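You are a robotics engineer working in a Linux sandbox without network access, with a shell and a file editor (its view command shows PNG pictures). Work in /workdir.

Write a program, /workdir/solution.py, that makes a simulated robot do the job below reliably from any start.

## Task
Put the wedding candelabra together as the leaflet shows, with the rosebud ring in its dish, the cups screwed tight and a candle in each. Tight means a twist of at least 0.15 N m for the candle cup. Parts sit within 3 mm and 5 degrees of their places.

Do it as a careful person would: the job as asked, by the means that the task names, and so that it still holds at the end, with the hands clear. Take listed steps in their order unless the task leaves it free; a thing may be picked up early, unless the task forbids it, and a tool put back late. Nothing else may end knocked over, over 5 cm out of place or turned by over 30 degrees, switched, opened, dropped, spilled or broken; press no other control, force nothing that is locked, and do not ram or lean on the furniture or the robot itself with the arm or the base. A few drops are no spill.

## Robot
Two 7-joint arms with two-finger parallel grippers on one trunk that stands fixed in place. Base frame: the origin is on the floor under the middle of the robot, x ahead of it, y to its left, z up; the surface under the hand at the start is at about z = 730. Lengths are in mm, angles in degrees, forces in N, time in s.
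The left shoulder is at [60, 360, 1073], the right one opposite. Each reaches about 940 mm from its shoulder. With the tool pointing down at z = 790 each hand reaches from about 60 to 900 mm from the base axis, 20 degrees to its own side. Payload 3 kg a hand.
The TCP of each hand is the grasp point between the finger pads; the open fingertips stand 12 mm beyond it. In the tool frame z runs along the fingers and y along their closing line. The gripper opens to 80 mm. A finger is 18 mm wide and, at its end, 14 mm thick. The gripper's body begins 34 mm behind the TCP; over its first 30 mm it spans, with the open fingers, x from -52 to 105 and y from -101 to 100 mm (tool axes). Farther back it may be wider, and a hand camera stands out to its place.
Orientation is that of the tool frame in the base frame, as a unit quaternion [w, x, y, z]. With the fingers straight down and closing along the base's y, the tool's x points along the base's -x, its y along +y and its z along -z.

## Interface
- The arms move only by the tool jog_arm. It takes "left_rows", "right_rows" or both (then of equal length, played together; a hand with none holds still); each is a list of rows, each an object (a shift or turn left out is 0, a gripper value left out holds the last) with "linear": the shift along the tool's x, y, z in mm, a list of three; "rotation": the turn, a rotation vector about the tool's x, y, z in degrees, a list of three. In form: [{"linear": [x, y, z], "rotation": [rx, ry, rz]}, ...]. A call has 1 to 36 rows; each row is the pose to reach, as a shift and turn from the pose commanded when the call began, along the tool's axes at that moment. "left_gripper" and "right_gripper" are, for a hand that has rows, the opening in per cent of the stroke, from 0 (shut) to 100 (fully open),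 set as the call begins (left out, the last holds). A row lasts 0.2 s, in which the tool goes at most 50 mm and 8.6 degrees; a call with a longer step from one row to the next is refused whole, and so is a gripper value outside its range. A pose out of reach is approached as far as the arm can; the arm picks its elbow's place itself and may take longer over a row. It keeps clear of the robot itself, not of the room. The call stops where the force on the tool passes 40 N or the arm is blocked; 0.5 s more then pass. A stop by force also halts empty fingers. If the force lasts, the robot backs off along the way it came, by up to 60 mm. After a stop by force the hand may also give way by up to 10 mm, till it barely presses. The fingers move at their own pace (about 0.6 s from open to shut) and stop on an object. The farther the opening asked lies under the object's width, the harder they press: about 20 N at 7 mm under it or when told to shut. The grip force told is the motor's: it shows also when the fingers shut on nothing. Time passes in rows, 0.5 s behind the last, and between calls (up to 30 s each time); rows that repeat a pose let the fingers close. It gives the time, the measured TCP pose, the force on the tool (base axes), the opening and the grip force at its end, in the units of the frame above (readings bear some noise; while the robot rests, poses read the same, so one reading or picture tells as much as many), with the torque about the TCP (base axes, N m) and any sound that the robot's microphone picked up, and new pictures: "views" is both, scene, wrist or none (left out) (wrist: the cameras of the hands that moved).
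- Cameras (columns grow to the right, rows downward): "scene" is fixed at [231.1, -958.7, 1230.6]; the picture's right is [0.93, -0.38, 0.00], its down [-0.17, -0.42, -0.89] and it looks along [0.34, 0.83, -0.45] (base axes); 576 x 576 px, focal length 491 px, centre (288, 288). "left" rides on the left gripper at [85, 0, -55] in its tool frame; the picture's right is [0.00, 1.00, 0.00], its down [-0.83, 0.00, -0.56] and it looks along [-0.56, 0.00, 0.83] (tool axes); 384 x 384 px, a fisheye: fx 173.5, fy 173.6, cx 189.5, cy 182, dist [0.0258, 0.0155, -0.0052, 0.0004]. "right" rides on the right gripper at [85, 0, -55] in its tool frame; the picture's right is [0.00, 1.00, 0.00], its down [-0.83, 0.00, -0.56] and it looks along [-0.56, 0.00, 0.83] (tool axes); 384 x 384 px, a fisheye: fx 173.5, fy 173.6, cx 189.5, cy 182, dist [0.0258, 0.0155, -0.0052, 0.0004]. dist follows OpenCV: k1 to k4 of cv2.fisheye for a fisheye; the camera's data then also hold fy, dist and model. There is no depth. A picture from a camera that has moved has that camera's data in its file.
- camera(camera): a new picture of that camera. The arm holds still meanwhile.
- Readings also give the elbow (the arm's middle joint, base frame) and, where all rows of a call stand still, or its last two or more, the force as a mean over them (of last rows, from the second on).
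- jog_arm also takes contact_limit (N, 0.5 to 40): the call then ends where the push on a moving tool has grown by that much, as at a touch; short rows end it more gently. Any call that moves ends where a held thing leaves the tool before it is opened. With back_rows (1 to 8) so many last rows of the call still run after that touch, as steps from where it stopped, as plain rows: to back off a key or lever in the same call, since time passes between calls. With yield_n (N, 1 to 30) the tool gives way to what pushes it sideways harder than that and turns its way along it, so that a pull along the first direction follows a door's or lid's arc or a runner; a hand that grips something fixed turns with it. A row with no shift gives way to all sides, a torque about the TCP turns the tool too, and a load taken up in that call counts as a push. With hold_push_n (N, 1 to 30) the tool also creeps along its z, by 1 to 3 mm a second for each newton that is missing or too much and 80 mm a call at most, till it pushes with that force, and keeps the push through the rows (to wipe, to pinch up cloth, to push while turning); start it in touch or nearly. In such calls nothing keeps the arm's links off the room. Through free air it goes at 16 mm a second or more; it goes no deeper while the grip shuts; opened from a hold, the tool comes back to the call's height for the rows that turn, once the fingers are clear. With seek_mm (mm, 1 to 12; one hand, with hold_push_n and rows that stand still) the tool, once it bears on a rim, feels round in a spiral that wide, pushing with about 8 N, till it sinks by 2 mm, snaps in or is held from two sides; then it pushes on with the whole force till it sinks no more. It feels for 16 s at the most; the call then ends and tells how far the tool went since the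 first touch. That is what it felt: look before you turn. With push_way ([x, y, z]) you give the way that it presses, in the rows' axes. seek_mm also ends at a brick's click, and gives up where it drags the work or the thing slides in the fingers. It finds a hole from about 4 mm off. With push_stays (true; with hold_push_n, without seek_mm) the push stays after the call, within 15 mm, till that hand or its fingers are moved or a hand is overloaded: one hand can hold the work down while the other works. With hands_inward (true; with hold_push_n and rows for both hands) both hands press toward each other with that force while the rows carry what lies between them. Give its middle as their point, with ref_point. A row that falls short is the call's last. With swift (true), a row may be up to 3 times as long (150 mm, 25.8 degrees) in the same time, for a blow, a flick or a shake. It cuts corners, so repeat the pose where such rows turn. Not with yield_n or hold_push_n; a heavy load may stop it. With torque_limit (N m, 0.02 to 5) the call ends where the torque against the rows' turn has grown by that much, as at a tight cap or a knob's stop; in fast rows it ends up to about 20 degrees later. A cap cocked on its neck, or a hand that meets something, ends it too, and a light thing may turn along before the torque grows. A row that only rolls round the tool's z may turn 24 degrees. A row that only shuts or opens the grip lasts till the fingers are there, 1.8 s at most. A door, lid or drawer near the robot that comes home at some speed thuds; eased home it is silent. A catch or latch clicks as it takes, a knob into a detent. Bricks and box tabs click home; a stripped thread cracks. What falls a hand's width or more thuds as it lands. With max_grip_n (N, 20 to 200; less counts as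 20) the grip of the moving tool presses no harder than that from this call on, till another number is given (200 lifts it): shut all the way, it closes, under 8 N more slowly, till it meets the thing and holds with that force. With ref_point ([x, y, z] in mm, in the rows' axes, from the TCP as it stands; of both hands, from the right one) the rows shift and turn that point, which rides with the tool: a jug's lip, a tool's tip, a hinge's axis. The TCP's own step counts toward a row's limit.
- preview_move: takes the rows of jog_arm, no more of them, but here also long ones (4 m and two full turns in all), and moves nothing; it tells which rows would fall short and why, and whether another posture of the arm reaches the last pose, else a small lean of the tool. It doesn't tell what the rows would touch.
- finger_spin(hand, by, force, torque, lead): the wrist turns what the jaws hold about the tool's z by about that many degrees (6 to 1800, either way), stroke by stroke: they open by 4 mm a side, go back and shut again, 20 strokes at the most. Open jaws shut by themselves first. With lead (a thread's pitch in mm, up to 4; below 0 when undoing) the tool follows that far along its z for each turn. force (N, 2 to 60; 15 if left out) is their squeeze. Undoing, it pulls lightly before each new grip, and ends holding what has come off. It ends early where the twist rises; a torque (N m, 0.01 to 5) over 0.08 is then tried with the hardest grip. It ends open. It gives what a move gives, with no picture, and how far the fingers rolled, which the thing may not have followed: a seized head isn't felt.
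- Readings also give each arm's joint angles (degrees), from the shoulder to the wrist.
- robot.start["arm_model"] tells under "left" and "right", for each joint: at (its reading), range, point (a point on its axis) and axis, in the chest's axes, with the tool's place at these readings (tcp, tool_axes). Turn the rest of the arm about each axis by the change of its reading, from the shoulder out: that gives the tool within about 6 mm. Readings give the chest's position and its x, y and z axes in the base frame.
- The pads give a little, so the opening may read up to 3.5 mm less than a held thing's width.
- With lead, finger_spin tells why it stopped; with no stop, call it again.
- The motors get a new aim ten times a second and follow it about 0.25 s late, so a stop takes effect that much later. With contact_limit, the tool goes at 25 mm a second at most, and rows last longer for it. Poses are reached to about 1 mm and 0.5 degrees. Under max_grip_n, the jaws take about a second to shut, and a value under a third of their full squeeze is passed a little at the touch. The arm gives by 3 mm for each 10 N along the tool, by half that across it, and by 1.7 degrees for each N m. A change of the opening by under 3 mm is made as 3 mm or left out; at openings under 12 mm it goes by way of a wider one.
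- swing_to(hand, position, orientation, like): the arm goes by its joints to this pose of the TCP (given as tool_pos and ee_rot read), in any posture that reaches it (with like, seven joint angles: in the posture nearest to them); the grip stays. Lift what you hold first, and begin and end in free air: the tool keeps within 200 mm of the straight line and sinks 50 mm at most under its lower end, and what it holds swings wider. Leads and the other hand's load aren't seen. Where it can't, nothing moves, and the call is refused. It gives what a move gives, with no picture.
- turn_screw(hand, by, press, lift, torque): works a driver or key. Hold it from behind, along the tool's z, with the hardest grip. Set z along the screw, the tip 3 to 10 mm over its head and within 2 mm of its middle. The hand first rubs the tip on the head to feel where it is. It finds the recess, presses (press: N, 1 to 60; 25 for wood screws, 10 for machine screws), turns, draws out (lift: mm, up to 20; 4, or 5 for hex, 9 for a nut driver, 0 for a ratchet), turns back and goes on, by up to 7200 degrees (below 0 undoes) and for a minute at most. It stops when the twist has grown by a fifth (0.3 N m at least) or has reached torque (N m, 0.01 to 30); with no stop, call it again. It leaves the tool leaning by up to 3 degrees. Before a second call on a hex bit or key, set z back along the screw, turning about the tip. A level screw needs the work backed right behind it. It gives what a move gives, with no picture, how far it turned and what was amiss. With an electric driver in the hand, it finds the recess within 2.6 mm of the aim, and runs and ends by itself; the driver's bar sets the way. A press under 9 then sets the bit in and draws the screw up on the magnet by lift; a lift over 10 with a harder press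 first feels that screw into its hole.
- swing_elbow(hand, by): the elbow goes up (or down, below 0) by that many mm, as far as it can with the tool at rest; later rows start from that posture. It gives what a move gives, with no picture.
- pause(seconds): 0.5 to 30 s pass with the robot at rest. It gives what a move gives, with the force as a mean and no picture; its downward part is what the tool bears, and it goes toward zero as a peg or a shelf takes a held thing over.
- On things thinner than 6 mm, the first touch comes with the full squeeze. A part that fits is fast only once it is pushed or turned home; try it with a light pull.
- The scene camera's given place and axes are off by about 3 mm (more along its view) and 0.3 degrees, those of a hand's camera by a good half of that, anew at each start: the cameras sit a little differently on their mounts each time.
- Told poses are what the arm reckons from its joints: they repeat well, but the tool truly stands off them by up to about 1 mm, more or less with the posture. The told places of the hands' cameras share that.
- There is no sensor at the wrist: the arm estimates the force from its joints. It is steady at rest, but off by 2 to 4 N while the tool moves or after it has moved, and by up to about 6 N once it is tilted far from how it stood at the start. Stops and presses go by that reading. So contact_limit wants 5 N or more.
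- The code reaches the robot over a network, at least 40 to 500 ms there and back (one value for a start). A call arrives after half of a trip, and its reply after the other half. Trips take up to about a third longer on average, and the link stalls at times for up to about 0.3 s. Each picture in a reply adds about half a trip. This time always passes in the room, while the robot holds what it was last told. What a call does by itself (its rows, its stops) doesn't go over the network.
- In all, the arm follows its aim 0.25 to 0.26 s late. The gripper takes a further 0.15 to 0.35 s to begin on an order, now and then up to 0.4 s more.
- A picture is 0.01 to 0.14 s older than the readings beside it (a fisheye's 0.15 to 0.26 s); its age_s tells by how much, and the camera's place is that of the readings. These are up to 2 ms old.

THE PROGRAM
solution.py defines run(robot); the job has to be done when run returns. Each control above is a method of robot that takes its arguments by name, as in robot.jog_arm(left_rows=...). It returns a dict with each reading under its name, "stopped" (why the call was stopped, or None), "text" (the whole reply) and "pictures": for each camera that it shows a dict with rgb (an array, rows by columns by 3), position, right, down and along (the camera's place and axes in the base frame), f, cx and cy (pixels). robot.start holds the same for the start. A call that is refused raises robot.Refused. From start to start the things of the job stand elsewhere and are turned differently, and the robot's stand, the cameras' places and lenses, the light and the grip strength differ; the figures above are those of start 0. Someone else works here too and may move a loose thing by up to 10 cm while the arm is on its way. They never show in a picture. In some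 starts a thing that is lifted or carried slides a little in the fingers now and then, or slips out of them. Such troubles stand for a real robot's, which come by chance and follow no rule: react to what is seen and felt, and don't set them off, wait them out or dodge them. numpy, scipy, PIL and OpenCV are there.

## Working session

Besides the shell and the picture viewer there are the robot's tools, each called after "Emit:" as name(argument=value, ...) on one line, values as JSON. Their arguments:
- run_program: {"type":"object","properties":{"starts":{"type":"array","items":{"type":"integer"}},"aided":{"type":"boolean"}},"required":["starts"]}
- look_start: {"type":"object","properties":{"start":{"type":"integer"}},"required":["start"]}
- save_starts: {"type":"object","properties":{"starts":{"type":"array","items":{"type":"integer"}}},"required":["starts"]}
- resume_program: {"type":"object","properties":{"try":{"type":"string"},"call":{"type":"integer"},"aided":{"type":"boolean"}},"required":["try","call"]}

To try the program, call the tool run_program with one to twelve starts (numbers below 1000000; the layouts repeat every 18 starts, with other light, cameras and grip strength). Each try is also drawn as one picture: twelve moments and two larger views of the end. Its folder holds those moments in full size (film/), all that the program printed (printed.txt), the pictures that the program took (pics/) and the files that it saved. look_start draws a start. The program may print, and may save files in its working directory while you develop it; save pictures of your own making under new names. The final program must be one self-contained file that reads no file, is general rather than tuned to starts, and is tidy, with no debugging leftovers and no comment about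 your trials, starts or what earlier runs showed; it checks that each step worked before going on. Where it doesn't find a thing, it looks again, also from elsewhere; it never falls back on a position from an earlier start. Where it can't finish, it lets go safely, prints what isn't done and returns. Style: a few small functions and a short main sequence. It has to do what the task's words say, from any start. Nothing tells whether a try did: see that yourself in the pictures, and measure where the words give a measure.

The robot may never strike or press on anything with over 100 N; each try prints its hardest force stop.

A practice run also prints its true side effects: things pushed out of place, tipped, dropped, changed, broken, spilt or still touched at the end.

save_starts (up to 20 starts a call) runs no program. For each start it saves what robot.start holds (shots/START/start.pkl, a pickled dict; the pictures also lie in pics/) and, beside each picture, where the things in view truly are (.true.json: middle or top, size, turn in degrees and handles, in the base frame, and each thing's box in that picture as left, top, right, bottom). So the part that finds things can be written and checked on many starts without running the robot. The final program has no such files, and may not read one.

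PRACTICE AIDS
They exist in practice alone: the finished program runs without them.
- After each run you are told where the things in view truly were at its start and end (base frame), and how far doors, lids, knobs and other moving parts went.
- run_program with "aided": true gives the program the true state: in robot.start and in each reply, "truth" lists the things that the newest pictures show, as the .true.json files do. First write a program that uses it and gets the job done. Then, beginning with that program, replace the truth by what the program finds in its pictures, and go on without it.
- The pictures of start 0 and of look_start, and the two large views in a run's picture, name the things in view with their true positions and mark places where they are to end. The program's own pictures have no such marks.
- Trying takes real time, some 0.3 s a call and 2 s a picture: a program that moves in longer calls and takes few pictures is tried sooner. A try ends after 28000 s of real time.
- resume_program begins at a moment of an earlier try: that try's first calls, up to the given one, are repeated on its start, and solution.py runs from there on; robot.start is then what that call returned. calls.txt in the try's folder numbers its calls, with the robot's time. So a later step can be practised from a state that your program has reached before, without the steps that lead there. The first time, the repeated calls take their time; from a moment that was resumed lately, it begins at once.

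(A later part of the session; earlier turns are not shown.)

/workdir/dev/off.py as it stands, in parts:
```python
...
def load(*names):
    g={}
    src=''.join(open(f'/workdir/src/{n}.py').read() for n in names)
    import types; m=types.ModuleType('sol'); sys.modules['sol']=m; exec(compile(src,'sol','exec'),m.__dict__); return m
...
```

```bash
cd /workdir; cat src/f_plan.py; cat dev/log.py
```

```text
# ---------------------------------------------------------------- choosing grips and ways

ROUND = range(0, 360, 15)
SIDEWAYS = (90, 75, 62, -90, -75, -60, -45)


@dataclass
class Hold:
    """A way to hold a part; the hand's angles count in the part's own frame."""
    kind: str
    height: float        # of the TCP over the part's base
    widths: tuple        # the least and the most that the grip reads on it
    loose: float         # the opening on the way in
    pitches: tuple
    yaws: tuple = ROUND
    rolls: tuple = (0,)
    squeeze: float = 0   # the opening asked to hold it


HOLDS = [
    Hold("foot", 104, (8, 13.5), 34, (0, 15, 30)),
    Hold("dish", 19, (66, 75), 54, (42, 50), squeeze=80),
    Hold("ring", 32.5, (13.3, 20), 0, (42,), squeeze=40),
    Hold("sleeve", 52, (23.5, 28), 44, (0, 15, 30, 62, -45)),
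    Hold("bar", 17, (23.5, 27), 44, (0, 12, 25), yaws=(0, 30, -30, 180, 150, -150)),
    Hold("pan", 6, (46.5, 51), 64, (0, 15, 30, 45)),
    Hold("cup", 25, (26.5, 30), 44, (0, 20, 135, -135) + SIDEWAYS),
    Hold("cup", 18, (34, 38), 52, (90,), rolls=(90, -90)),
    Hold("candle", 87, (18, 22), 38, (0, 15, 30) + SIDEWAYS),
]


@dataclass
class Plan:
    cost: float
    thing: Thing = None
    arm: Arm = None
    hold: Hold = None
    grip: np.ndarray = None   # the tool's pose in the part's frame
    goal: np.ndarray = None   # the part's pose at the end


def grips(thing):
    """The holds and tool poses, in the part's frame, that come from above, close level and spare the table."""
    for hold in HOLDS:
        for yaw, pitch, roll in itertools.product(hold.yaws, hold.pitches, hold.rolls) if hold.kind == thing.kind else ():
            pose = thing.pose @ shift(hold.height * Z) @ down(yaw, pitch) @ turn(roll * Z)
            if abs(pose[2, 1]) < 0.05 and pose[2, 2] < -0.6:
                lowest = carried(pose, np.vstack(fingers(hold.loose)))[:, 2].min()
                yield hold, inv(thing.pose) @ raised(pose, max(0, TABLE + 2.2 - lowest))


def effort(arm, pose, opening, skyline):
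    """How awkward this pose is for the arm: infinite where it is out of reach or touches something."""
    if pose[2, 2] > 0.1 or abs(pose[2, 1]) > 0.1:
        return np.inf
    rooms = [skyline.room(carried(pose, points)) for points in (np.vstack(fingers(opening)), HAND)]
    joints = arm.posture(pose) if rooms[0] and rooms[1] > 2 else None
    if joints is None:
        return np.inf
    rooms.append(skyline.room(arm.forearm(joints)))
    if rooms[2] < 6:
        return np.inf
    strain = np.sum(((joints - arm.limits.mean(1)) / np.ptp(arm.limits, axis=1) * 2) ** 6)
    return np.sum([40, 200, 200] / np.array(rooms)) - 22 + 10 * strain + 0.3 * max(0, 60 - joints[3]) + 0.1 * angle(pose[:3, 2], -Z)


def best_plan(table, arms, things, goals):
    """The easiest way to bring one of these things to one of the goals, which are (pose, cost) pairs."""
    best = Plan(np.inf)
    for thing in things:
        here, there = table.without(thing).skyline(), table.without(thing).skyline(goals[0][0])
        picks = [Plan(effort(arm, thing.pose @ grip, hold.loose, here), thing, arm, hold, grip)
                 for hold, grip in grips(thing) for arm in arms]
        efforts = {}
        for pick in sorted(picks, key=lambda plan: plan.cost):
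            for goal, extra in goals if pick.cost < best.cost else ():
                key = (pick.arm, *np.round(goal @ pick.grip, 1).ravel())
                if key not in efforts:
                    efforts[key] = effort(pick.arm, goal @ pick.grip, pick.hold.loose, there)
                if pick.cost + efforts[key] + extra < best.cost:
                    best = replace(pick, cost=pick.cost + efforts[key] + extra, goal=goal)
    return best


def turned(kind, seat):
    """The poses in which a part fits its seat."""
    return [(seat @ turn(yaw * Z), 0) for yaw in ((0, 180) if kind == "bar" else ROUND)]


def plan_aside(table, arms, thing, seat):
    """The easiest way to lay the thing down in the open, so that it can go to its seat from there."""
    others = table.without(thing)
    spot, goals = others.free_spot(), []
    for rest, yaw in itertools.product(RESTS[thing.kind][:2], range(0, 360, 45)):
        staged = Thing(thing.kind, spot @ turn(yaw * Z) @ rest)
        goals.append((staged.pose, 40 + best_plan(others, arms, [staged], turned(thing.kind, seat)).cost))
    return best_plan(table, arms, [thing], goals)


def plan_for(table, arms, things, seat):
    """The easiest way to the seat for one of these things or, failing that, to a better place on the table."""
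    plans = [best_plan(table, arms, things, turned(things[0].kind, seat))]
    if plans[0].cost > 60:
        plans += [plan_aside(table, arms, thing, seat) for thing in things]
    return min(plans, key=lambda plan: plan.cost)


def seat_of(kind, offset, base):
    return base @ shift(offset, 0, SEATS[kind])


def cup_trouble(table, arms, base):
    """How hard it is to bring the loose cups to a candelabra whose bar lies along the x axis of base."""
    top = [Thing(kind, seat_of(kind, offset, base)) for kind, offset in STEPS if kind in ("bar", "pan")]
    built = Table([t for t in table.loose if t.kind != "bar"], table.mounted + top, table.others)
    return sum(min(plan_for(built, arms, [cup], seat_of("cup", 0, base)).cost, 500) for cup in built.things("cup"))


def plan_drag(table, arms, pan):
    """An arm and two poses between which one fingertip, set into the pan, draws it into the open."""
    skyline, options = table.without(pan).skyline(), []
    for arm, yaw, pitch, side in itertools.product(arms, ROUND, (0, 32, 40), (-47, 47)):
        start = shift(pan.pose[:3, 3] + 20 * Z) @ down(yaw, pitch) @ shift(side * Y)
        cost = effort(arm, start, 80, skyline)
        for heading in (135, 180, -135) if cost < np.inf else ():
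            pulls = [shift(length * turn(heading * Z)[:3, 0]) for length in (50, 100)]
            room = min(skyline.room(carried(pull, pan.pieces()[0] + 2 * Z)) for pull in pulls)
            pulled = max(effort(arm, pull @ start, 80, skyline) for pull in pulls)
            options.append((cost + pulled + (200 / room if room else np.inf), arm, start, pulls[-1] @ start))
    return min(options, key=lambda option: option[0], default=(np.inf,))


def route(arm, goal, skyline, body):
    """The legs of the lowest way to the goal on which the body clears everything and the arm can follow."""
    joints = arm.posture(goal)
    ends = np.array([arm.coded(arm.pose, arm.joints[6]), arm.coded(goal, arm.joints[6] if joints is None else joints[6])])
    heights = np.arange(ends[:, 2].min(), 1170, 25)
    for margin, height, upright, limit in itertools.product((20, 6, 2), heights, (False, True), (1e4, 720, 600)):
        tops, inner = ends.copy(), ends.copy()
        inner[:, 0], inner[:, 2] = np.minimum(ends[:, 0], limit), np.maximum(ends[:, 2], height)
        inner[:, 4:] *= not upright
        tops[:, 2] = np.minimum(inner[:, 2], np.where(ends[:, 0] > limit, ends[:, 2] + 120, np.inf))
        stops = [ends[0], tops[0], inner[0], inner[1], tops[1], ends[1]]
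        legs = [between(a, b) if norm(a - b) > 0.01 else [] for a, b in zip(stops, stops[1:])]
        level = sum(legs[1:4], [])
        if (all(skyline.room(carried(pose, body)) >= margin for pose in level)
                and all(arm.reaches(pose) for pose in legs[0][-1:] + level[::-3])):
            return [leg for leg in legs if leg]
    raise Mishap(f"the {arm.side} hand has no clear way")

# ================================================================ development logging
import pickle, time, traceback, sys
np.set_printoptions(precision=1, suppress=True, linewidth=200)
LOG = dict(views=[], calls=[]); JOB = []; OUT = open('log.txt', 'w')
def say(*a): print('[%d %.0f]' % (len(LOG['calls']), LOG.get('t', 0)), *a, file=OUT, flush=True)
class Spy:
    def __init__(s, r): s.r = r; s.start = r.start; s.Refused = r.Refused
    def __getattr__(s, name):
        def call(**k):
            rep = getattr(s.r, name)(**k); LOG['t'] = rep.get('time_s', LOG.get('t', 0)); LOG['truth'] = rep.get('truth') or LOG.get('truth')
            keep = {a: b for a, b in rep.items() if a not in ('pictures',)}
            keep['pictures'] = {c: {**p, 'rgb': cv2.imencode('.png', p['rgb'])[1]} for c, p in (rep.get('pictures') or {}).items()}
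            LOG['calls'].append((name, k, keep))
            if name != 'camera':
                h = k.get('hand') or ('left' if 'left_rows' in k else 'right')
                extra = [l for l in rep['text'].split('\n') if not l.startswith(('left', 'right', 'chest', 'time_s', 'stops so'))]
                if extra or 'contact_limit' in k: say('   ', name, h, [a for a in k if a in ('contact_limit', 'seek_mm')], rep[h + '_tool_pos'], 'F', rep[h + '_wrist_force'], 'w', rep[h + '_grip_width'], [e[:110] for e in extra])
            return rep
        return call
def hook(cls, name, before=None, after=None):
    f = getattr(cls, name)
    def g(*a, **k):
        b = before(*a, **k) if before else None
        r = f(*a, **k)
        if after: after(r, b, *a, **k)
        return r
    setattr(cls, name, g)
NAMES = {'foot': 'candelabra foot', 'dish': 'flower dish', 'ring': 'rosebud ring', 'sleeve': 'column sleeve', 'bar': 'candelabra arm bar', 'pan': 'drip pan', 'cup': 'candle cup', 'candle': 'taper candle', 'rack': 'candle rack'}
def versus(t):
    c = carried(t.pose, (55 if t.kind == 'candle' else 59.5 if t.kind == 'foot' else MIDDLES[t.kind][2]) * Z)
    T = [u for u in LOG.get('truth') or [] if u['name'] == NAMES[t.kind]]
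    if not T: return ''
    u = min(T, key=lambda u: norm(c - u['centre'])); return 'ERR %s %s tilt %s yaw %s' % (t.kind, c - u['centre'], u['tilt'], u['yaw'])
def state(job): return dict(loose=[(t.kind, t.pose) for t in job.table.loose], mounted=[(t.kind, t.pose) for t in job.table.mounted], held=job.held and (job.held.thing.kind, job.held.grip))
def looked(view, b, arm):
    LOG['views'].append(dict(call=len(LOG['calls']) - 1, tag=sys._getframe(2).f_code.co_name, side=arm.side, tool=arm.pose, width=arm.width, lens=arm.lens_error, **state(JOB[0])))
hook(Arm, 'look', after=looked)
hook(Arm, 'swing', after=lambda r, b, arm, goal: say('swing', arm.side, r, b, arm.joints), before=lambda arm, goal: arm.joints)
hook(Job, '__init__', after=lambda r, b, job, robot: JOB.append(job))
hook(Job, 'survey', after=lambda r, b, job, **k: say('survey', [a.lens_error for a in job.arms], 'lacks', [k for k in SHAPES if job.table.lacks(k)], [(t.kind, t.middle().round()) for t in job.table.loose if t.score and t.score < .68]))
hook(Job, 'take', before=lambda job, p: say('TAKE', p.thing.kind, p.arm.side, p.thing.middle(), 'cost %.0f' % p.cost, 'pick', p.arm.coded(p.thing.pose @ p.grip, 0)[[3, 5]], 'place', p.arm.coded(p.goal @ p.grip, 0)[[0, 1, 2, 3, 5]]),
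     after=lambda r, b, job, p: say('  took', p.arm.width, p.arm.joints.round()))
hook(Job, 'approach', after=lambda r, b, job, arm, thing, *a: say('  seen', r.middle() - thing.middle(), versus(r)))
hook(Job, 'sight_held', before=lambda job: job.held_part(), after=lambda r, b, job: say('  held %.2f' % r, (inv(job.held.arm.pose) @ shift(job.held_part().middle()))[:3, 3] - (inv(job.held.arm.pose) @ shift(b.middle()))[:3, 3], 'rot %.1f' % angle(b.pose[:3, 2], job.held_part().pose[:3, 2]), versus(b), '->', versus(job.held_part())[4:], job.held.arm.joints.round()))
hook(Table, 'follow_mounted', before=lambda t, v: t.mounted[0].pose, after=lambda r, b, t, v: say('  base %.2f' % t.last_score, (t.mounted[0].pose - b)[:3, 3], 'yaw %.1f' % bearing(t.mounted[0].pose[:3, 0]), versus(t.mounted[0]), versus(t.mounted[-1])))
hook(Job, 'lower', after=lambda r, b, job, arm, place, *a: say('  LOWERED', job.held.thing.kind, r, (arm.pose - place)[:3, 3]))
hook(Job, 'drop_ring', after=lambda r, b, job, arm, place, *a: say('  LOWERED ring', r, (arm.pose - place)[:3, 3]))
hook(Mishap, '__init__', before=lambda e, *a: say('MISHAP', *a))
_run = run
def run(robot):
    LOG['start'] = {k: v for k, v in robot.start.items() if k != 'pictures'}
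    try: _run(Spy(robot))
    except Exception: say(traceback.format_exc()); print(traceback.format_exc()[-600:])
    finally:
        say('END', 'cpu %.0f' % time.process_time()); LOG['others'] = JOB[0].table.others; pickle.dump(LOG, open('log.pkl', 'wb'))
```

```bash
cd /workdir; cat src/g_job.py; cat dev/off.py; cat dev/fake.py
```

```text
# ---------------------------------------------------------------- the work

class Job:
    def __init__(self, robot):
        self.robot, self.arms = robot, [Arm(robot, side) for side in ("left", "right")]
        self.table = Table([], [], np.zeros(GRID, np.float32))
        self.held = None

    @property
    def base(self):
        """The foot's pose; once the bar is on, its x axis runs along the bar."""
        return self.table.mounted[0].pose

    # moving

    def body(self, arm, opening):
        load = SHAPES[self.held.thing.kind] if self.held and self.held.arm is arm else []
        return np.vstack([HAND, *fingers(opening), *(carried(inv(self.held.grip), piece) for piece in load)])

    def travel(self, arm, goal, opening=None):
        for leg in route(arm, goal, self.table.skyline(), self.body(arm, max(arm.width, opening or 0))):
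            if not arm.jog(leg, opening):
                raise Mishap(f"the {arm.side} hand didn't get there: {arm.stopped}")

    def park(self, arm):
        if not arm.is_at(arm.home, 10):
            self.travel(arm, arm.home)
        if arm.is_twisted():
            arm.swing(arm.home)

    def ready(self, arm):
        """Gets the other arm out of the way, and this one into an easy posture."""
        for each in self.arms:
            if each is not arm or each.is_twisted():
                self.park(each)

    # looking

    def survey(self, sway=0.0):
        """Looks over the whole table with both hands."""
        views = []
        for arm in self.arms:
            self.park(self.arms[arm is self.arms[0]])
            self.park(arm)
            lanes, seen = (320, 90) if arm.sign > 0 else (-520, -320, -100), []
            for x, yaw, pitch, ys in ((400, 0, 20, lanes), (600, 0, 10, lanes[::-1]), (790, -160, 20, lanes)):
                for y in ys:
                    poses = [shift(x - abs(sway) * (x > 400), y + sway, z) @ down(yaw * arm.sign, pitch) @ shift(-CAMERA)
                             for z in (1050, 1120)]
                    for pose in [p for p in poses if effort(arm, p, 80, self.table.skyline()) < 20][:1]:
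                        self.travel(arm, pose, 80)
                        seen.append(arm.look())
            arm.lens_error = arm.lens_error + lens_error(seen)
            views += [View(view.lens, arm.lens_error, view.tool, view.opening) for view in seen]
        self.table.review(views)
        self.table.map_others(views)

    def overlook(self, arm, tool):
        """A view of the candelabra from above, past what the hand holds, with the hand turned much like this tool."""
        yaw, pitch = arm.coded(tool, 0)[[3, 5]]
        aside = 180 if self.held and self.held.hold.squeeze else 85
        skyline, body = self.table.skyline(), self.body(arm, arm.width)
        for swerve, height in itertools.product(sorted(wrapped(np.array(ROUND)), key=abs), (215, 255, 345)):
            pose = raised(shift(self.base[:3, 3]), height) @ turn((yaw + swerve) * Z) @ shift(aside * X)
            pose = pose @ down(0, pitch if self.held and 0 < pitch < 55 else 0)
            if skyline.room(carried(pose, body)) > 12 and effort(arm, pose, arm.width, skyline) < 12:
                self.travel(arm, pose)
                view = arm.look()
                if self.held:
                    view.open &= ~ndimage.binary_dilation(view.cover(self.held_part().pieces()), iterations=4)
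                return view
        raise Mishap("the candelabra can't be looked at")

    def held_part(self):
        return Thing(self.held.thing.kind, self.held.arm.pose @ inv(self.held.grip))

    def sight_base(self, arm, tool):
        """Finds where the candelabra stands now; gives the view and how the candelabra has moved."""
        view = self.overlook(arm, tool)
        motion = self.table.follow_mounted(view)
        return view, motion

    def sight_held(self):
        """Finds how the part sits in the fingers now."""
        plan = self.held
        view, part = plan.arm.look(), self.held_part()
        motion, score = match([view], part.pieces(), plan.arm.pose, (1.5, 0.4, 1.5, 0.3, 2, 0.3), reaches=(8, 5, 3, 2, 2))
        if score > 0.4:
            plan.grip = inv(motion @ part.pose) @ plan.arm.pose
        return score

    def approach(self, arm, thing, grip, opening):
        """Comes down over a thing, looking on the way; ends just above the grip."""
        self.ready(arm)
        views = []
        for height in [h for h in (140, 100) if arm.posture(raised(thing.pose @ grip, h)) is not None][:1] + [48]:
            self.travel(arm, raised(thing.pose @ grip, height), opening)
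            views.append(arm.look())
            self.table.review(views[-1:])
            if thing not in self.table.loose:
                raise Mishap(f"the {thing.kind} isn't where it was")
        anchor = self.table.things("rack")[0] if self.table.in_rack(thing) else thing
        motion, _ = match(views, anchor.pieces(), shift(anchor.middle()), (3, 3, 0.5, 0, 0, 4))
        arm.move(raised(motion @ thing.pose @ grip, 45))
        return Thing(thing.kind, motion @ thing.pose)

    # handling

    def take(self, plan):
        arm, hold = plan.arm, plan.hold
        thing = self.approach(arm, plan.thing, plan.grip, hold.loose)
        if not arm.move(thing.pose @ plan.grip, step=6, contact_limit=9):
            arm.move(raised(arm.pose, 50))
            raise Mishap(f"the hand met something on its way to the {thing.kind}")
        if not hold.widths[0] < arm.grip(hold.squeeze) < hold.widths[1]:
            width = arm.width
            arm.grip(hold.loose)
            arm.move(raised(arm.pose, 50))
            raise Mishap(f"the grip on the {thing.kind} reads {width} mm")
        offset = (thing.pose @ plan.grip - arm.pose)[:3, 3] @ arm.pose[:3, 1]
        plan.grip = inv(shift(-offset * arm.pose[:3, 1]) @ thing.pose) @ arm.pose
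        self.table.loose.remove(plan.thing)
        self.held = plan
        if not arm.move(raised(arm.pose, 35), step=9):
            raise Mishap(f"the {thing.kind} didn't come up: {arm.stopped}")

    def let_go(self, rise):
        arm, hold, self.held = self.held.arm, self.held.hold, None
        arm.grip(hold.loose)
        arm.move(raised(arm.pose, rise))

    def set_down(self):
        """Puts the held part on the table, at its goal."""
        plan = self.held
        self.travel(plan.arm, raised(plan.goal @ plan.grip, 25))
        plan.arm.move(raised(plan.goal @ plan.grip, -5), step=5, contact_limit=7)
        thing = self.held_part()
        thing.pose = shift(thing.pose[:2, 3] - plan.goal[:2, 3], 0) @ plan.goal
        self.table.loose.append(thing)
        self.let_go(50)
        return thing

    def drag(self, pan):
        cost, *way = plan_drag(self.table, self.arms, pan)
        if cost == np.inf:
            raise Mishap("no hand reaches the pan")
        arm, start, end = way
        seen = self.approach(arm, pan, inv(pan.pose) @ start, 80)
        arm.move(raised(seen.pose @ inv(pan.pose) @ start, -8), step=5, contact_limit=6)
        arm.move(raised(arm.pose, 1.5))
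        arm.move(end @ inv(start) @ arm.pose, step=6)
        arm.move(raised(arm.pose, 50))
        pan.pose = end @ inv(start) @ shift(10 * unit((start - end)[:3, 3])) @ pan.pose

    def fetch(self, kind, offset):
        """Takes a part of this kind in a grip that suits its seat, laying it down once on the way if need be."""
        for _ in range(4):
            things, seat = [t for t in self.table.loose if t.kind == kind], seat_of(kind, offset, self.base)
            if not things:
                raise Mishap(f"no {kind} is to be seen")
            plan = plan_for(self.table, self.arms, things, seat)
            if plan.cost == np.inf and kind == "pan":
                self.drag(things[0])
                continue
            if plan.cost == np.inf:
                break
            self.take(plan)
            if norm((plan.goal - seat)[:3, 3]) < 1:
                return plan
            self.set_down()
        raise Mishap(f"no hand can bring the {kind} to its place")

    def lower(self, arm, place, always_feel):
        """Lowers the part to its place; where it comes down on a rim instead, feels round for the hole."""
        for attempt in range(4):
            arm.move(raised(place if attempt == 0 else arm.pose, -5 + (place - arm.pose)[2, 3] * (attempt > 0)), step=5, contact_limit=7)
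            high = (arm.pose - place)[2, 3]
            if high < 2.2 and (attempt or not always_feel):
                return high > -4
            arm.jog([arm.pose] * 4, hold_push_n=8, seek_mm=5, push_way=(-arm.pose[2, :3]).tolist())
        return False

    def drop_ring(self, arm, place):
        """Lowers the ring to just over the dish, with the column between the fingers, and lets it slip off them."""
        for nudge in (0, 1.3, -1.3, 2.6, -2.6):
            goal = raised(place, 10) @ shift(nudge * Y)
            arm.move(raised(goal, (arm.pose - goal)[2, 3] + 3))
            arm.move(goal, step=5, contact_limit=7)
            if (arm.pose - goal)[2, 3] < 8:
                arm.grip(10)
                self.held.hold = replace(self.held.hold, loose=20)
                return True
        return False

    def mount(self, kind, offset):
        plan = self.fetch(kind, offset)
        arm = plan.arm
        _, motion = self.sight_base(arm, plan.goal @ plan.grip)
        plan.goal = motion @ plan.goal
        over = TABLE + (163 if kind == "candle" else 133) - plan.goal[2, 3]
        self.travel(arm, raised(plan.goal @ plan.grip, over))
        self.sight_held()
        place = plan.goal @ plan.grip
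        arm.move(raised(place, over))
        arm.move(raised(place, over - 6))
        if not (self.drop_ring(arm, place) if kind == "ring" else self.lower(arm, place, kind == "cup")):
            arm.move(raised(arm.pose, over + (place - arm.pose)[2, 3]))
            raise Mishap(f"the {kind} didn't go onto its seat")
        part = Thing(kind, plan.goal)
        self.let_go(max(50, over + 10))
        self.table.mounted.append(part)
        view, _ = self.sight_base(arm, place)
        if not self.table.shows(view, part):
            self.table.mounted.remove(part)
            raise Mishap(f"the {kind} isn't on its seat")

    def from_above(self, pose, height, opening):
        """The arm and the tool pose that are best for gripping straight down on a part of the candelabra."""
        skyline = self.table.skyline(pose)
        options = [(arm, pose @ shift(height * Z) @ down(yaw)) for arm in self.arms for yaw in ROUND]
        return min(options, key=lambda option: effort(*option, opening, skyline) + abs(option[0].wrist_for(option[1]) + 45) / 30
                   + 3 * option[0].is_at(option[0].home, 10))

    def stand_foot(self):
        """Stands the foot where there is room to build on it."""
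        if not self.table.things("foot"):
            raise Mishap("no foot is to be seen")
        foot, = self.table.things("foot")
        spot = self.table.without(foot).free_spot()
        plan = best_plan(self.table, self.arms, [foot], turned("foot", spot))
        if apart(foot.pose, spot) > 25 and plan.cost < np.inf:
            self.take(plan)
            foot = self.set_down()
        self.table.loose.remove(foot)
        self.table.mounted.append(foot)

    def feel_square(self):
        """Finds how the column's square is turned, from its width in three directions."""
        arm, tool = self.from_above(self.base, 104, 34)
        self.ready(arm)
        _, motion = self.sight_base(arm, tool)
        self.travel(arm, raised(motion @ tool, 40), 34)
        yaws, widths = [], []
        for roll in (-30, 0, 30):
            arm.move(raised(motion @ tool, 35 * (not yaws)) @ turn(roll * Z))
            arm.move(motion @ tool @ turn(roll * Z), step=6, contact_limit=9)
            widths.append(arm.grip(0))
            yaws.append(bearing(arm.pose[:3, 1]))
            arm.grip(24)
        arm.move(raised(arm.pose, 45))
        turns = np.arange(0, 90, 0.25)
        slant = np.radians(np.array(yaws) - turns[:, None])
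        misfit = widths - 9 * (np.abs(np.cos(slant)) + np.abs(np.sin(slant)))
        best = np.argmin(misfit.std(1))
        if misfit[best].std() > 0.15 or abs(misfit[best].mean()) > 0.6:
            raise Mishap(f"the column's square reads {widths} mm")
        ways = [shift(self.base[:3, 3]) @ turn((turns[best] + quarter) * Z) for quarter in (0, 90)]
        self.table.mounted[0].pose = min(ways, key=lambda base: cup_trouble(self.table, self.arms, base))

    def mount_bar(self):
        self.feel_square()
        self.mount("bar", 0)

    def tighten(self):
        """Screws down the cup that was set on last."""
        cup = self.table.mounted[-1]
        arm, tool = self.from_above(cup.pose, 27, 44)
        self.ready(arm)
        _, motion = self.sight_base(arm, tool)
        tool, rolled = motion @ tool, 0
        self.travel(arm, raised(tool, 40), 44)
        for _ in range(6):
            arm.move(raised(tool, -rolled / 360), step=6, contact_limit=9)
            reply = arm.note(self.robot.finger_spin(hand=arm.side, by=400, lead=1.0, torque=0.25))
            rolled += abs(reply.get("fingers rolled", 0))
            if "twist" in (arm.stopped or ""):
                break
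        tight = "twist" in (arm.stopped or "")
        arm.grip(44)
        arm.move(raised(arm.pose, 45))
        if not tight:
            raise Mishap("the cup doesn't get tight")
        cup.pose = raised(cup.pose, -3.5)

    # setbacks and the end

    def empty_hands(self):
        """Lays down what a hand still holds."""
        plan = self.held
        if plan and not plan.hold.widths[0] - 1 < plan.arm.grip(plan.hold.squeeze) < plan.hold.widths[1] + 1:
            self.held = None
        elif plan:
            skyline, spot = self.table.skyline(), self.table.free_spot()
            goals = [spot @ turn(yaw * Z) @ shift(-plan.thing.pose[:2, 3], -TABLE) @ plan.thing.pose for yaw in ROUND]
            plan.goal = min(goals, key=lambda goal: effort(plan.arm, goal @ plan.grip, plan.hold.loose, skyline))
            self.set_down()

    def persist(self, step, *arguments):
        """Does a step, taking stock after each setback; tells whether it worked."""
        for attempt in range(7):
            try:
                if attempt:
                    self.empty_hands()
                    if any(self.table.lacks(kind) for kind in SHAPES):
                        self.survey(sway=(0, 60, -60)[attempt % 3])
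                step(*arguments)
                return True
            except Mishap as mishap:
                print(f"Setback: {mishap}.")
        return False

    def withdraw(self):
        for action in (self.empty_hands, lambda: self.park(self.arms[0]), lambda: self.park(self.arms[1])):
            try:
                action()
            except Mishap as mishap:
                print(f"Setback: {mishap}.")


def run(robot):
    job = Job(robot)
    steps = [("look over the table", job.survey), ("stand the foot", job.stand_foot)]
    for kind, offset in STEPS:
        steps.append((f"set on the {kind}", job.mount_bar if kind == "bar" else partial(job.mount, kind, offset)))
        if kind == "cup":
            steps.append(("screw the cup tight", job.tighten))
    while steps and job.persist(steps[0][1]):
        steps.pop(0)
    job.withdraw()
    print("Not done: " + ", ".join(name for name, _ in steps) + "." if steps else "The candelabra is put together.")
import sys, pickle, glob, json, time
sys.path.insert(0,'/workdir'); sys.path.insert(0,'/workdir/dev')
import numpy as np, cv2
from vis import save, grid
np.set_printoptions(precision=2,suppress=True,linewidth=200)
def load(*names):
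    g={}
    src=''.join(open(f'/workdir/src/{n}.py').read() for n in names)
    import types; m=types.ModuleType('sol'); sys.modules['sol']=m; exec(compile(src,'sol','exec'),m.__dict__); return m
def shots(s): return pickle.load(open(glob.glob(f'/workdir/runs/01[78]_start{s}/shots.pkl')[0],'rb'))
def truth(S):
    d={}
    for x in S:
        for t in x['truth']: d[(t['name'],tuple(int(round(c/6)) for c in t['centre']))]=t
    out=[]
    for t in d.values():
        if not any(u['name']==t['name'] and np.hypot(*(np.array(u['centre'])-t['centre'])[:2])<8 for u in out): out.append(t)
    return out
def views(m, s, cal=True):
    S=[x for x in shots(s) if x['tag']=='survey']; V=[]; E={}
    for side in ('left','right'):
        W=[m.View(x['pic'],np.zeros(3),x['pose'],x['width']) for x in S if x['side']==side]
        E[side]=m.lens_error(W) if cal else np.zeros(3)
        V+=[m.View(x['pic'],E[side],x['pose'],x['width']) for x in S if x['side']==side]
    return V,E,truth(S)
NAMES={'foot':'candelabra foot','dish':'flower dish','ring':'rosebud ring','sleeve':'column sleeve','bar':'candelabra arm bar','pan':'drip pan','cup':'candle cup','candle':'taper candle','rack':'candle rack'}
def draw(m,view,pieces,size=None,n=400,c=None):
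    A=np.vstack(pieces); c=(A.max(0)+A.min(0))/2 if c is None else c; size=size or np.linalg.norm(np.ptp(A,axis=0))*1.15
    ez=m.unit(c-view.eye); ex=m.unit(np.cross(view.axes[1],ez)); ey=np.cross(ez,ex); d=np.linalg.norm(c-view.eye)
    u=(np.arange(n)+.5-n/2)*size/n; px=view.pixels(c+u[None,:,None]*ex+u[:,None,None]*ey).astype(np.float32)
    im=np.clip(cv2.remap(view.rgb.astype(np.float32),px[...,0],px[...,1],cv2.INTER_CUBIC)*150,0,255).astype(np.uint8)
    for q in m.outline(view,pieces)[0][::2]:
        q=q-view.eye; q=q*d/(q@ez); cv2.circle(im,(int(n/2+q@ex*n/size),int(n/2+q@ey*n/size)),1,(0,0,255),-1)
    return im
"""dry run: perfect arm, synthetic vision skipped; catches python errors and route failures"""
import sys; sys.path.insert(0,'/workdir/dev')
from off import *
m=load('a_core','b_shapes','c_view','d_arm','e_table','f_plan','g_job')
out={**pickle.load(open('/workdir/tmp/d0.pkl','rb')),**pickle.load(open('/workdir/tmp/d1.pkl','rb'))}
class V:
    def __init__(s,*a): s.open=np.ones((4,4),bool); s.lens=s.tool=s.opening=None
    def cover(s,p): return s.open
m.View=V; m.lens_error=lambda v:np.zeros(3); m.match=lambda *a,**k:(np.eye(4),1); m.Arm.look=lambda s:V(); m.Table.review=lambda *a:None; m.Table.shows=lambda *a:True
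J=[]; N=[0]
def jog(s,poses,opening=None,**k):
    N[0]+=1; last=s.pose
    for p in poses:
        d=np.linalg.inv(last)@p; assert np.linalg.norm(d[:3,3])<50 and np.linalg.norm(m.rotation_of(d))<8.6,(d[:3,3],m.rotation_of(d)); last=p
        c=s.coded(p,s.joints[6]); s.joints=s.joints.copy(); s.joints[6]=s.sign*(c[3]-m.bearing(p[:3,3]-s.pivots[0]))
    s.pose=poses[-1]; q=s.posture(s.pose,(3,)*7); name=sys._getframe(2).f_code.co_name; s.stopped=None
    if name=='lower' and 'contact_limit' in k: s.pose=m.raised(s.pose,5)
    if q is None: print('   unreachable',s.side,name,s.coded(s.pose,s.joints[6]))
    else:
        if abs(q[6]-s.joints[6])>150: print('   winding',name,q[6],s.joints[6])
        s.joints=q
    if opening is not None:
        s.width=opening; f=sys._getframe(2).f_locals
        if name=='take': s.width=np.mean(f['hold'].widths)
        if name=='feel_square' and opening==0: a=np.radians(m.bearing(s.pose[:3,1])-TH); s.width=9*(abs(np.cos(a))+abs(np.sin(a)))
    return True
m.Arm.jog=jog; m.Arm.note0=m.Arm.note
m.Arm.note=lambda s,r: s.note0(r) if 'left_tool_pos' in r else (setattr(s,'stopped','twist'),r)[1]
m.Arm.swing=lambda s,g: setattr(s,'joints',s.posture(g))
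oi=m.Mishap.__init__
def mi(e,*a):
    f=sys._getframe(1).f_locals
    if 'ends' in f: print(f['ends'],sys._getframe(3).f_code.co_name)
m.Mishap.__init__=mi
for s in map(int,sys.argv[1:]):
    TH=s*37%90
    class R:
        start=pickle.load(open(f'/workdir/shots/{s}/start.pkl','rb'))
        finger_spin=lambda **k:{'fingers rolled':1000}
    def mo(t,v): t.loose=[m.Thing(k,p) for k,p,sc,_ in out[s]]; t.others=np.load('/workdir/tmp/others%d.npy'%s)
    m.Table.map_others=mo; t0=time.time(); N[0]=0; print('layout',s); m.run(R); print('   calls',N[0],'%.0fs'%(time.time()-t0),flush=True)
```

```bash
cd /workdir; cat > tmp/a1.py <<'E'
import pickle,sys,numpy as np
L=pickle.load(open(sys.argv[1]+'/log.pkl','rb'))
for i in range(int(sys.argv[2]),int(sys.argv[3])):
    n,k,r=L['calls'][i]
    h='left' if 'left_rows' in k or k.get('hand')=='left' or k.get('camera')=='left' else 'right'
    rows=k.get(h+'_rows',[])
    print(i+1,n,h,len(rows),{a:b for a,b in k.items() if 'rows' not in a}, np.round(rows[-1]['linear']) if rows else '', np.round(rows[-1]['rotation']) if rows else '',r.get(h+'_tool_pos'),r.get(h+'_joint angles'),r.get('stopped'))
    if len(sys.argv)>4: print(r['text'])
E
python3 tmp/a1.py runs/019_start11 55 61; python3 tmp/a1.py runs/019_start11 58 59 v; python3 -c "
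import pickle; s=pickle.load(open('shots/0/start.pkl','rb')); print(s['arm_model']['left'])"
```

```text
56 jog_arm left 1 {'left_gripper': 100.0} [0. 0. 0.] [-0.  0.  0.] [584.2, 126.5, 748.5] [8.6, 45.6, 26.6, 110.8, -78.3, 63.0, -31.6] None
57 jog_arm left 4 {} [ 24.   0. -26.] [ 0. -0. -0.] [584.0, 126.3, 783.3] [7.6, 40.8, 28.0, 113.1, -75.6, 63.5, -34.0] None
58 jog_arm left 2 {} [ 34.   0. -37.] [-0. -0.  0.] [584.3, 126.2, 832.7] [6.0, 34.2, 30.1, 115.6, -71.2, 64.3, -38.1] None
59 jog_arm left 13 {} [-272.  -22. -398.] [ 1.  0. -1.] [354.3, -212.8, 931.5] [33.1, 69.5, 72.9, 71.2, -80.7, 120.9, -24.3] None
60 jog_arm left 1 {'left_gripper': 100.0} [ 0. -0.  0.] [-0. -0. -0.] [354.5, -212.5, 931.1] [33.0, 69.5, 72.9, 71.2, -80.7, 120.9, -24.3] None
61 jog_arm left 13 {} [ 268. -128.  424.] [ 49.  -0. -55.] [484.2, 270.6, 797.5] [-44.9, 70.6, 71.3, 115.5, -66.5, 105.7, 17.4] None
59 jog_arm left 13 {} [-272.  -22. -398.] [ 1.  0. -1.] [354.3, -212.8, 931.5] [33.1, 69.5, 72.9, 71.2, -80.7, 120.9, -24.3] None
time_s: 131.3
left_tool_pos: [354.3, -212.8, 931.5]
left_ee_rot: [-0.183, 0.809, 0.465, 0.311]
left_wrist_force: [-1.2, -1.0, -1.4]
left_moment: [-0.11, -0.21, -0.29]
left_grip_width: 70.8
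left_grip_force: 0.1
left_joint angles: [33.1, 69.5, 72.9, 71.2, -80.7, 120.9, -24.3]
left_elbow: [272.1, 128.0, 1161.0]
left hand out of reach, approached as far as the arm can: row 12 (row 12: the arm would meet the other arm; short by 25.0 mm and 0.0 degrees)
right_tool_pos: [330.1, -591.8, 1055.5]
right_ee_rot: [-0.001, -0.001, 1.0, 0.005]
right_wrist_force: [0.7, -0.8, 1.2]
right_moment: [-0.01, 0.15, -0.14]
right_grip_width: 80.0
right_grip_force: 0.1
right_joint angles: [-31.0, -33.8, -9.3, 153.1, -5.5, 60.9, -36.1]
right_elbow: [-39.9, -316.0, 1380.9]
left joints allow a turn about the tool's z of: [180.0, -30.0]
chest position: [-0.1, -0.1, 1072.9]
chest axes: [[1.0, -0.0001, 0.0], [0.0001, 1.0, 0.0], [0.0, 0.0, 1.0]]
{'at': [34.86, 35.5, -4.35, 80.8, 2.84, 63.73, 30.05], 'range': [[-164.0, 164.0], [-99.0, 99.0], [-164.0, 164.0], [6.0, 174.0], [-164.0, 164.0], [-33.0, 179.0], [-209.0, 119.0]], 'point': [[60.0, 360.0, 0.0], [60.0, 360.0, 0.0], [210.6, 255.1, 257.3], [269.1, 222.0, 209.5], [596.7, 27.6, 113.9], [596.7, 27.6, 113.9], [673.0, -16.6, 7.0]], 'axis': [[0.0, 0.0, -1.0], [0.5715, 0.8206, 0.0], [-0.4765, 0.3319, -0.8141], [0.5192, 0.8535, 0.044], [-0.7765, 0.4496, 0.4414], [0.5009, 0.8655, -0.0004], [-0.0009, 0.001, 1.0]], 'slides': [False, False, False, False, False, False, False], 'tcp': [673.1, -16.7, -93.0], 'tool_axes': [[-1.0, 0.0002, -0.0009], [0.0002, 1.0, -0.001], [0.0009, -0.001, -1.0]]}
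```

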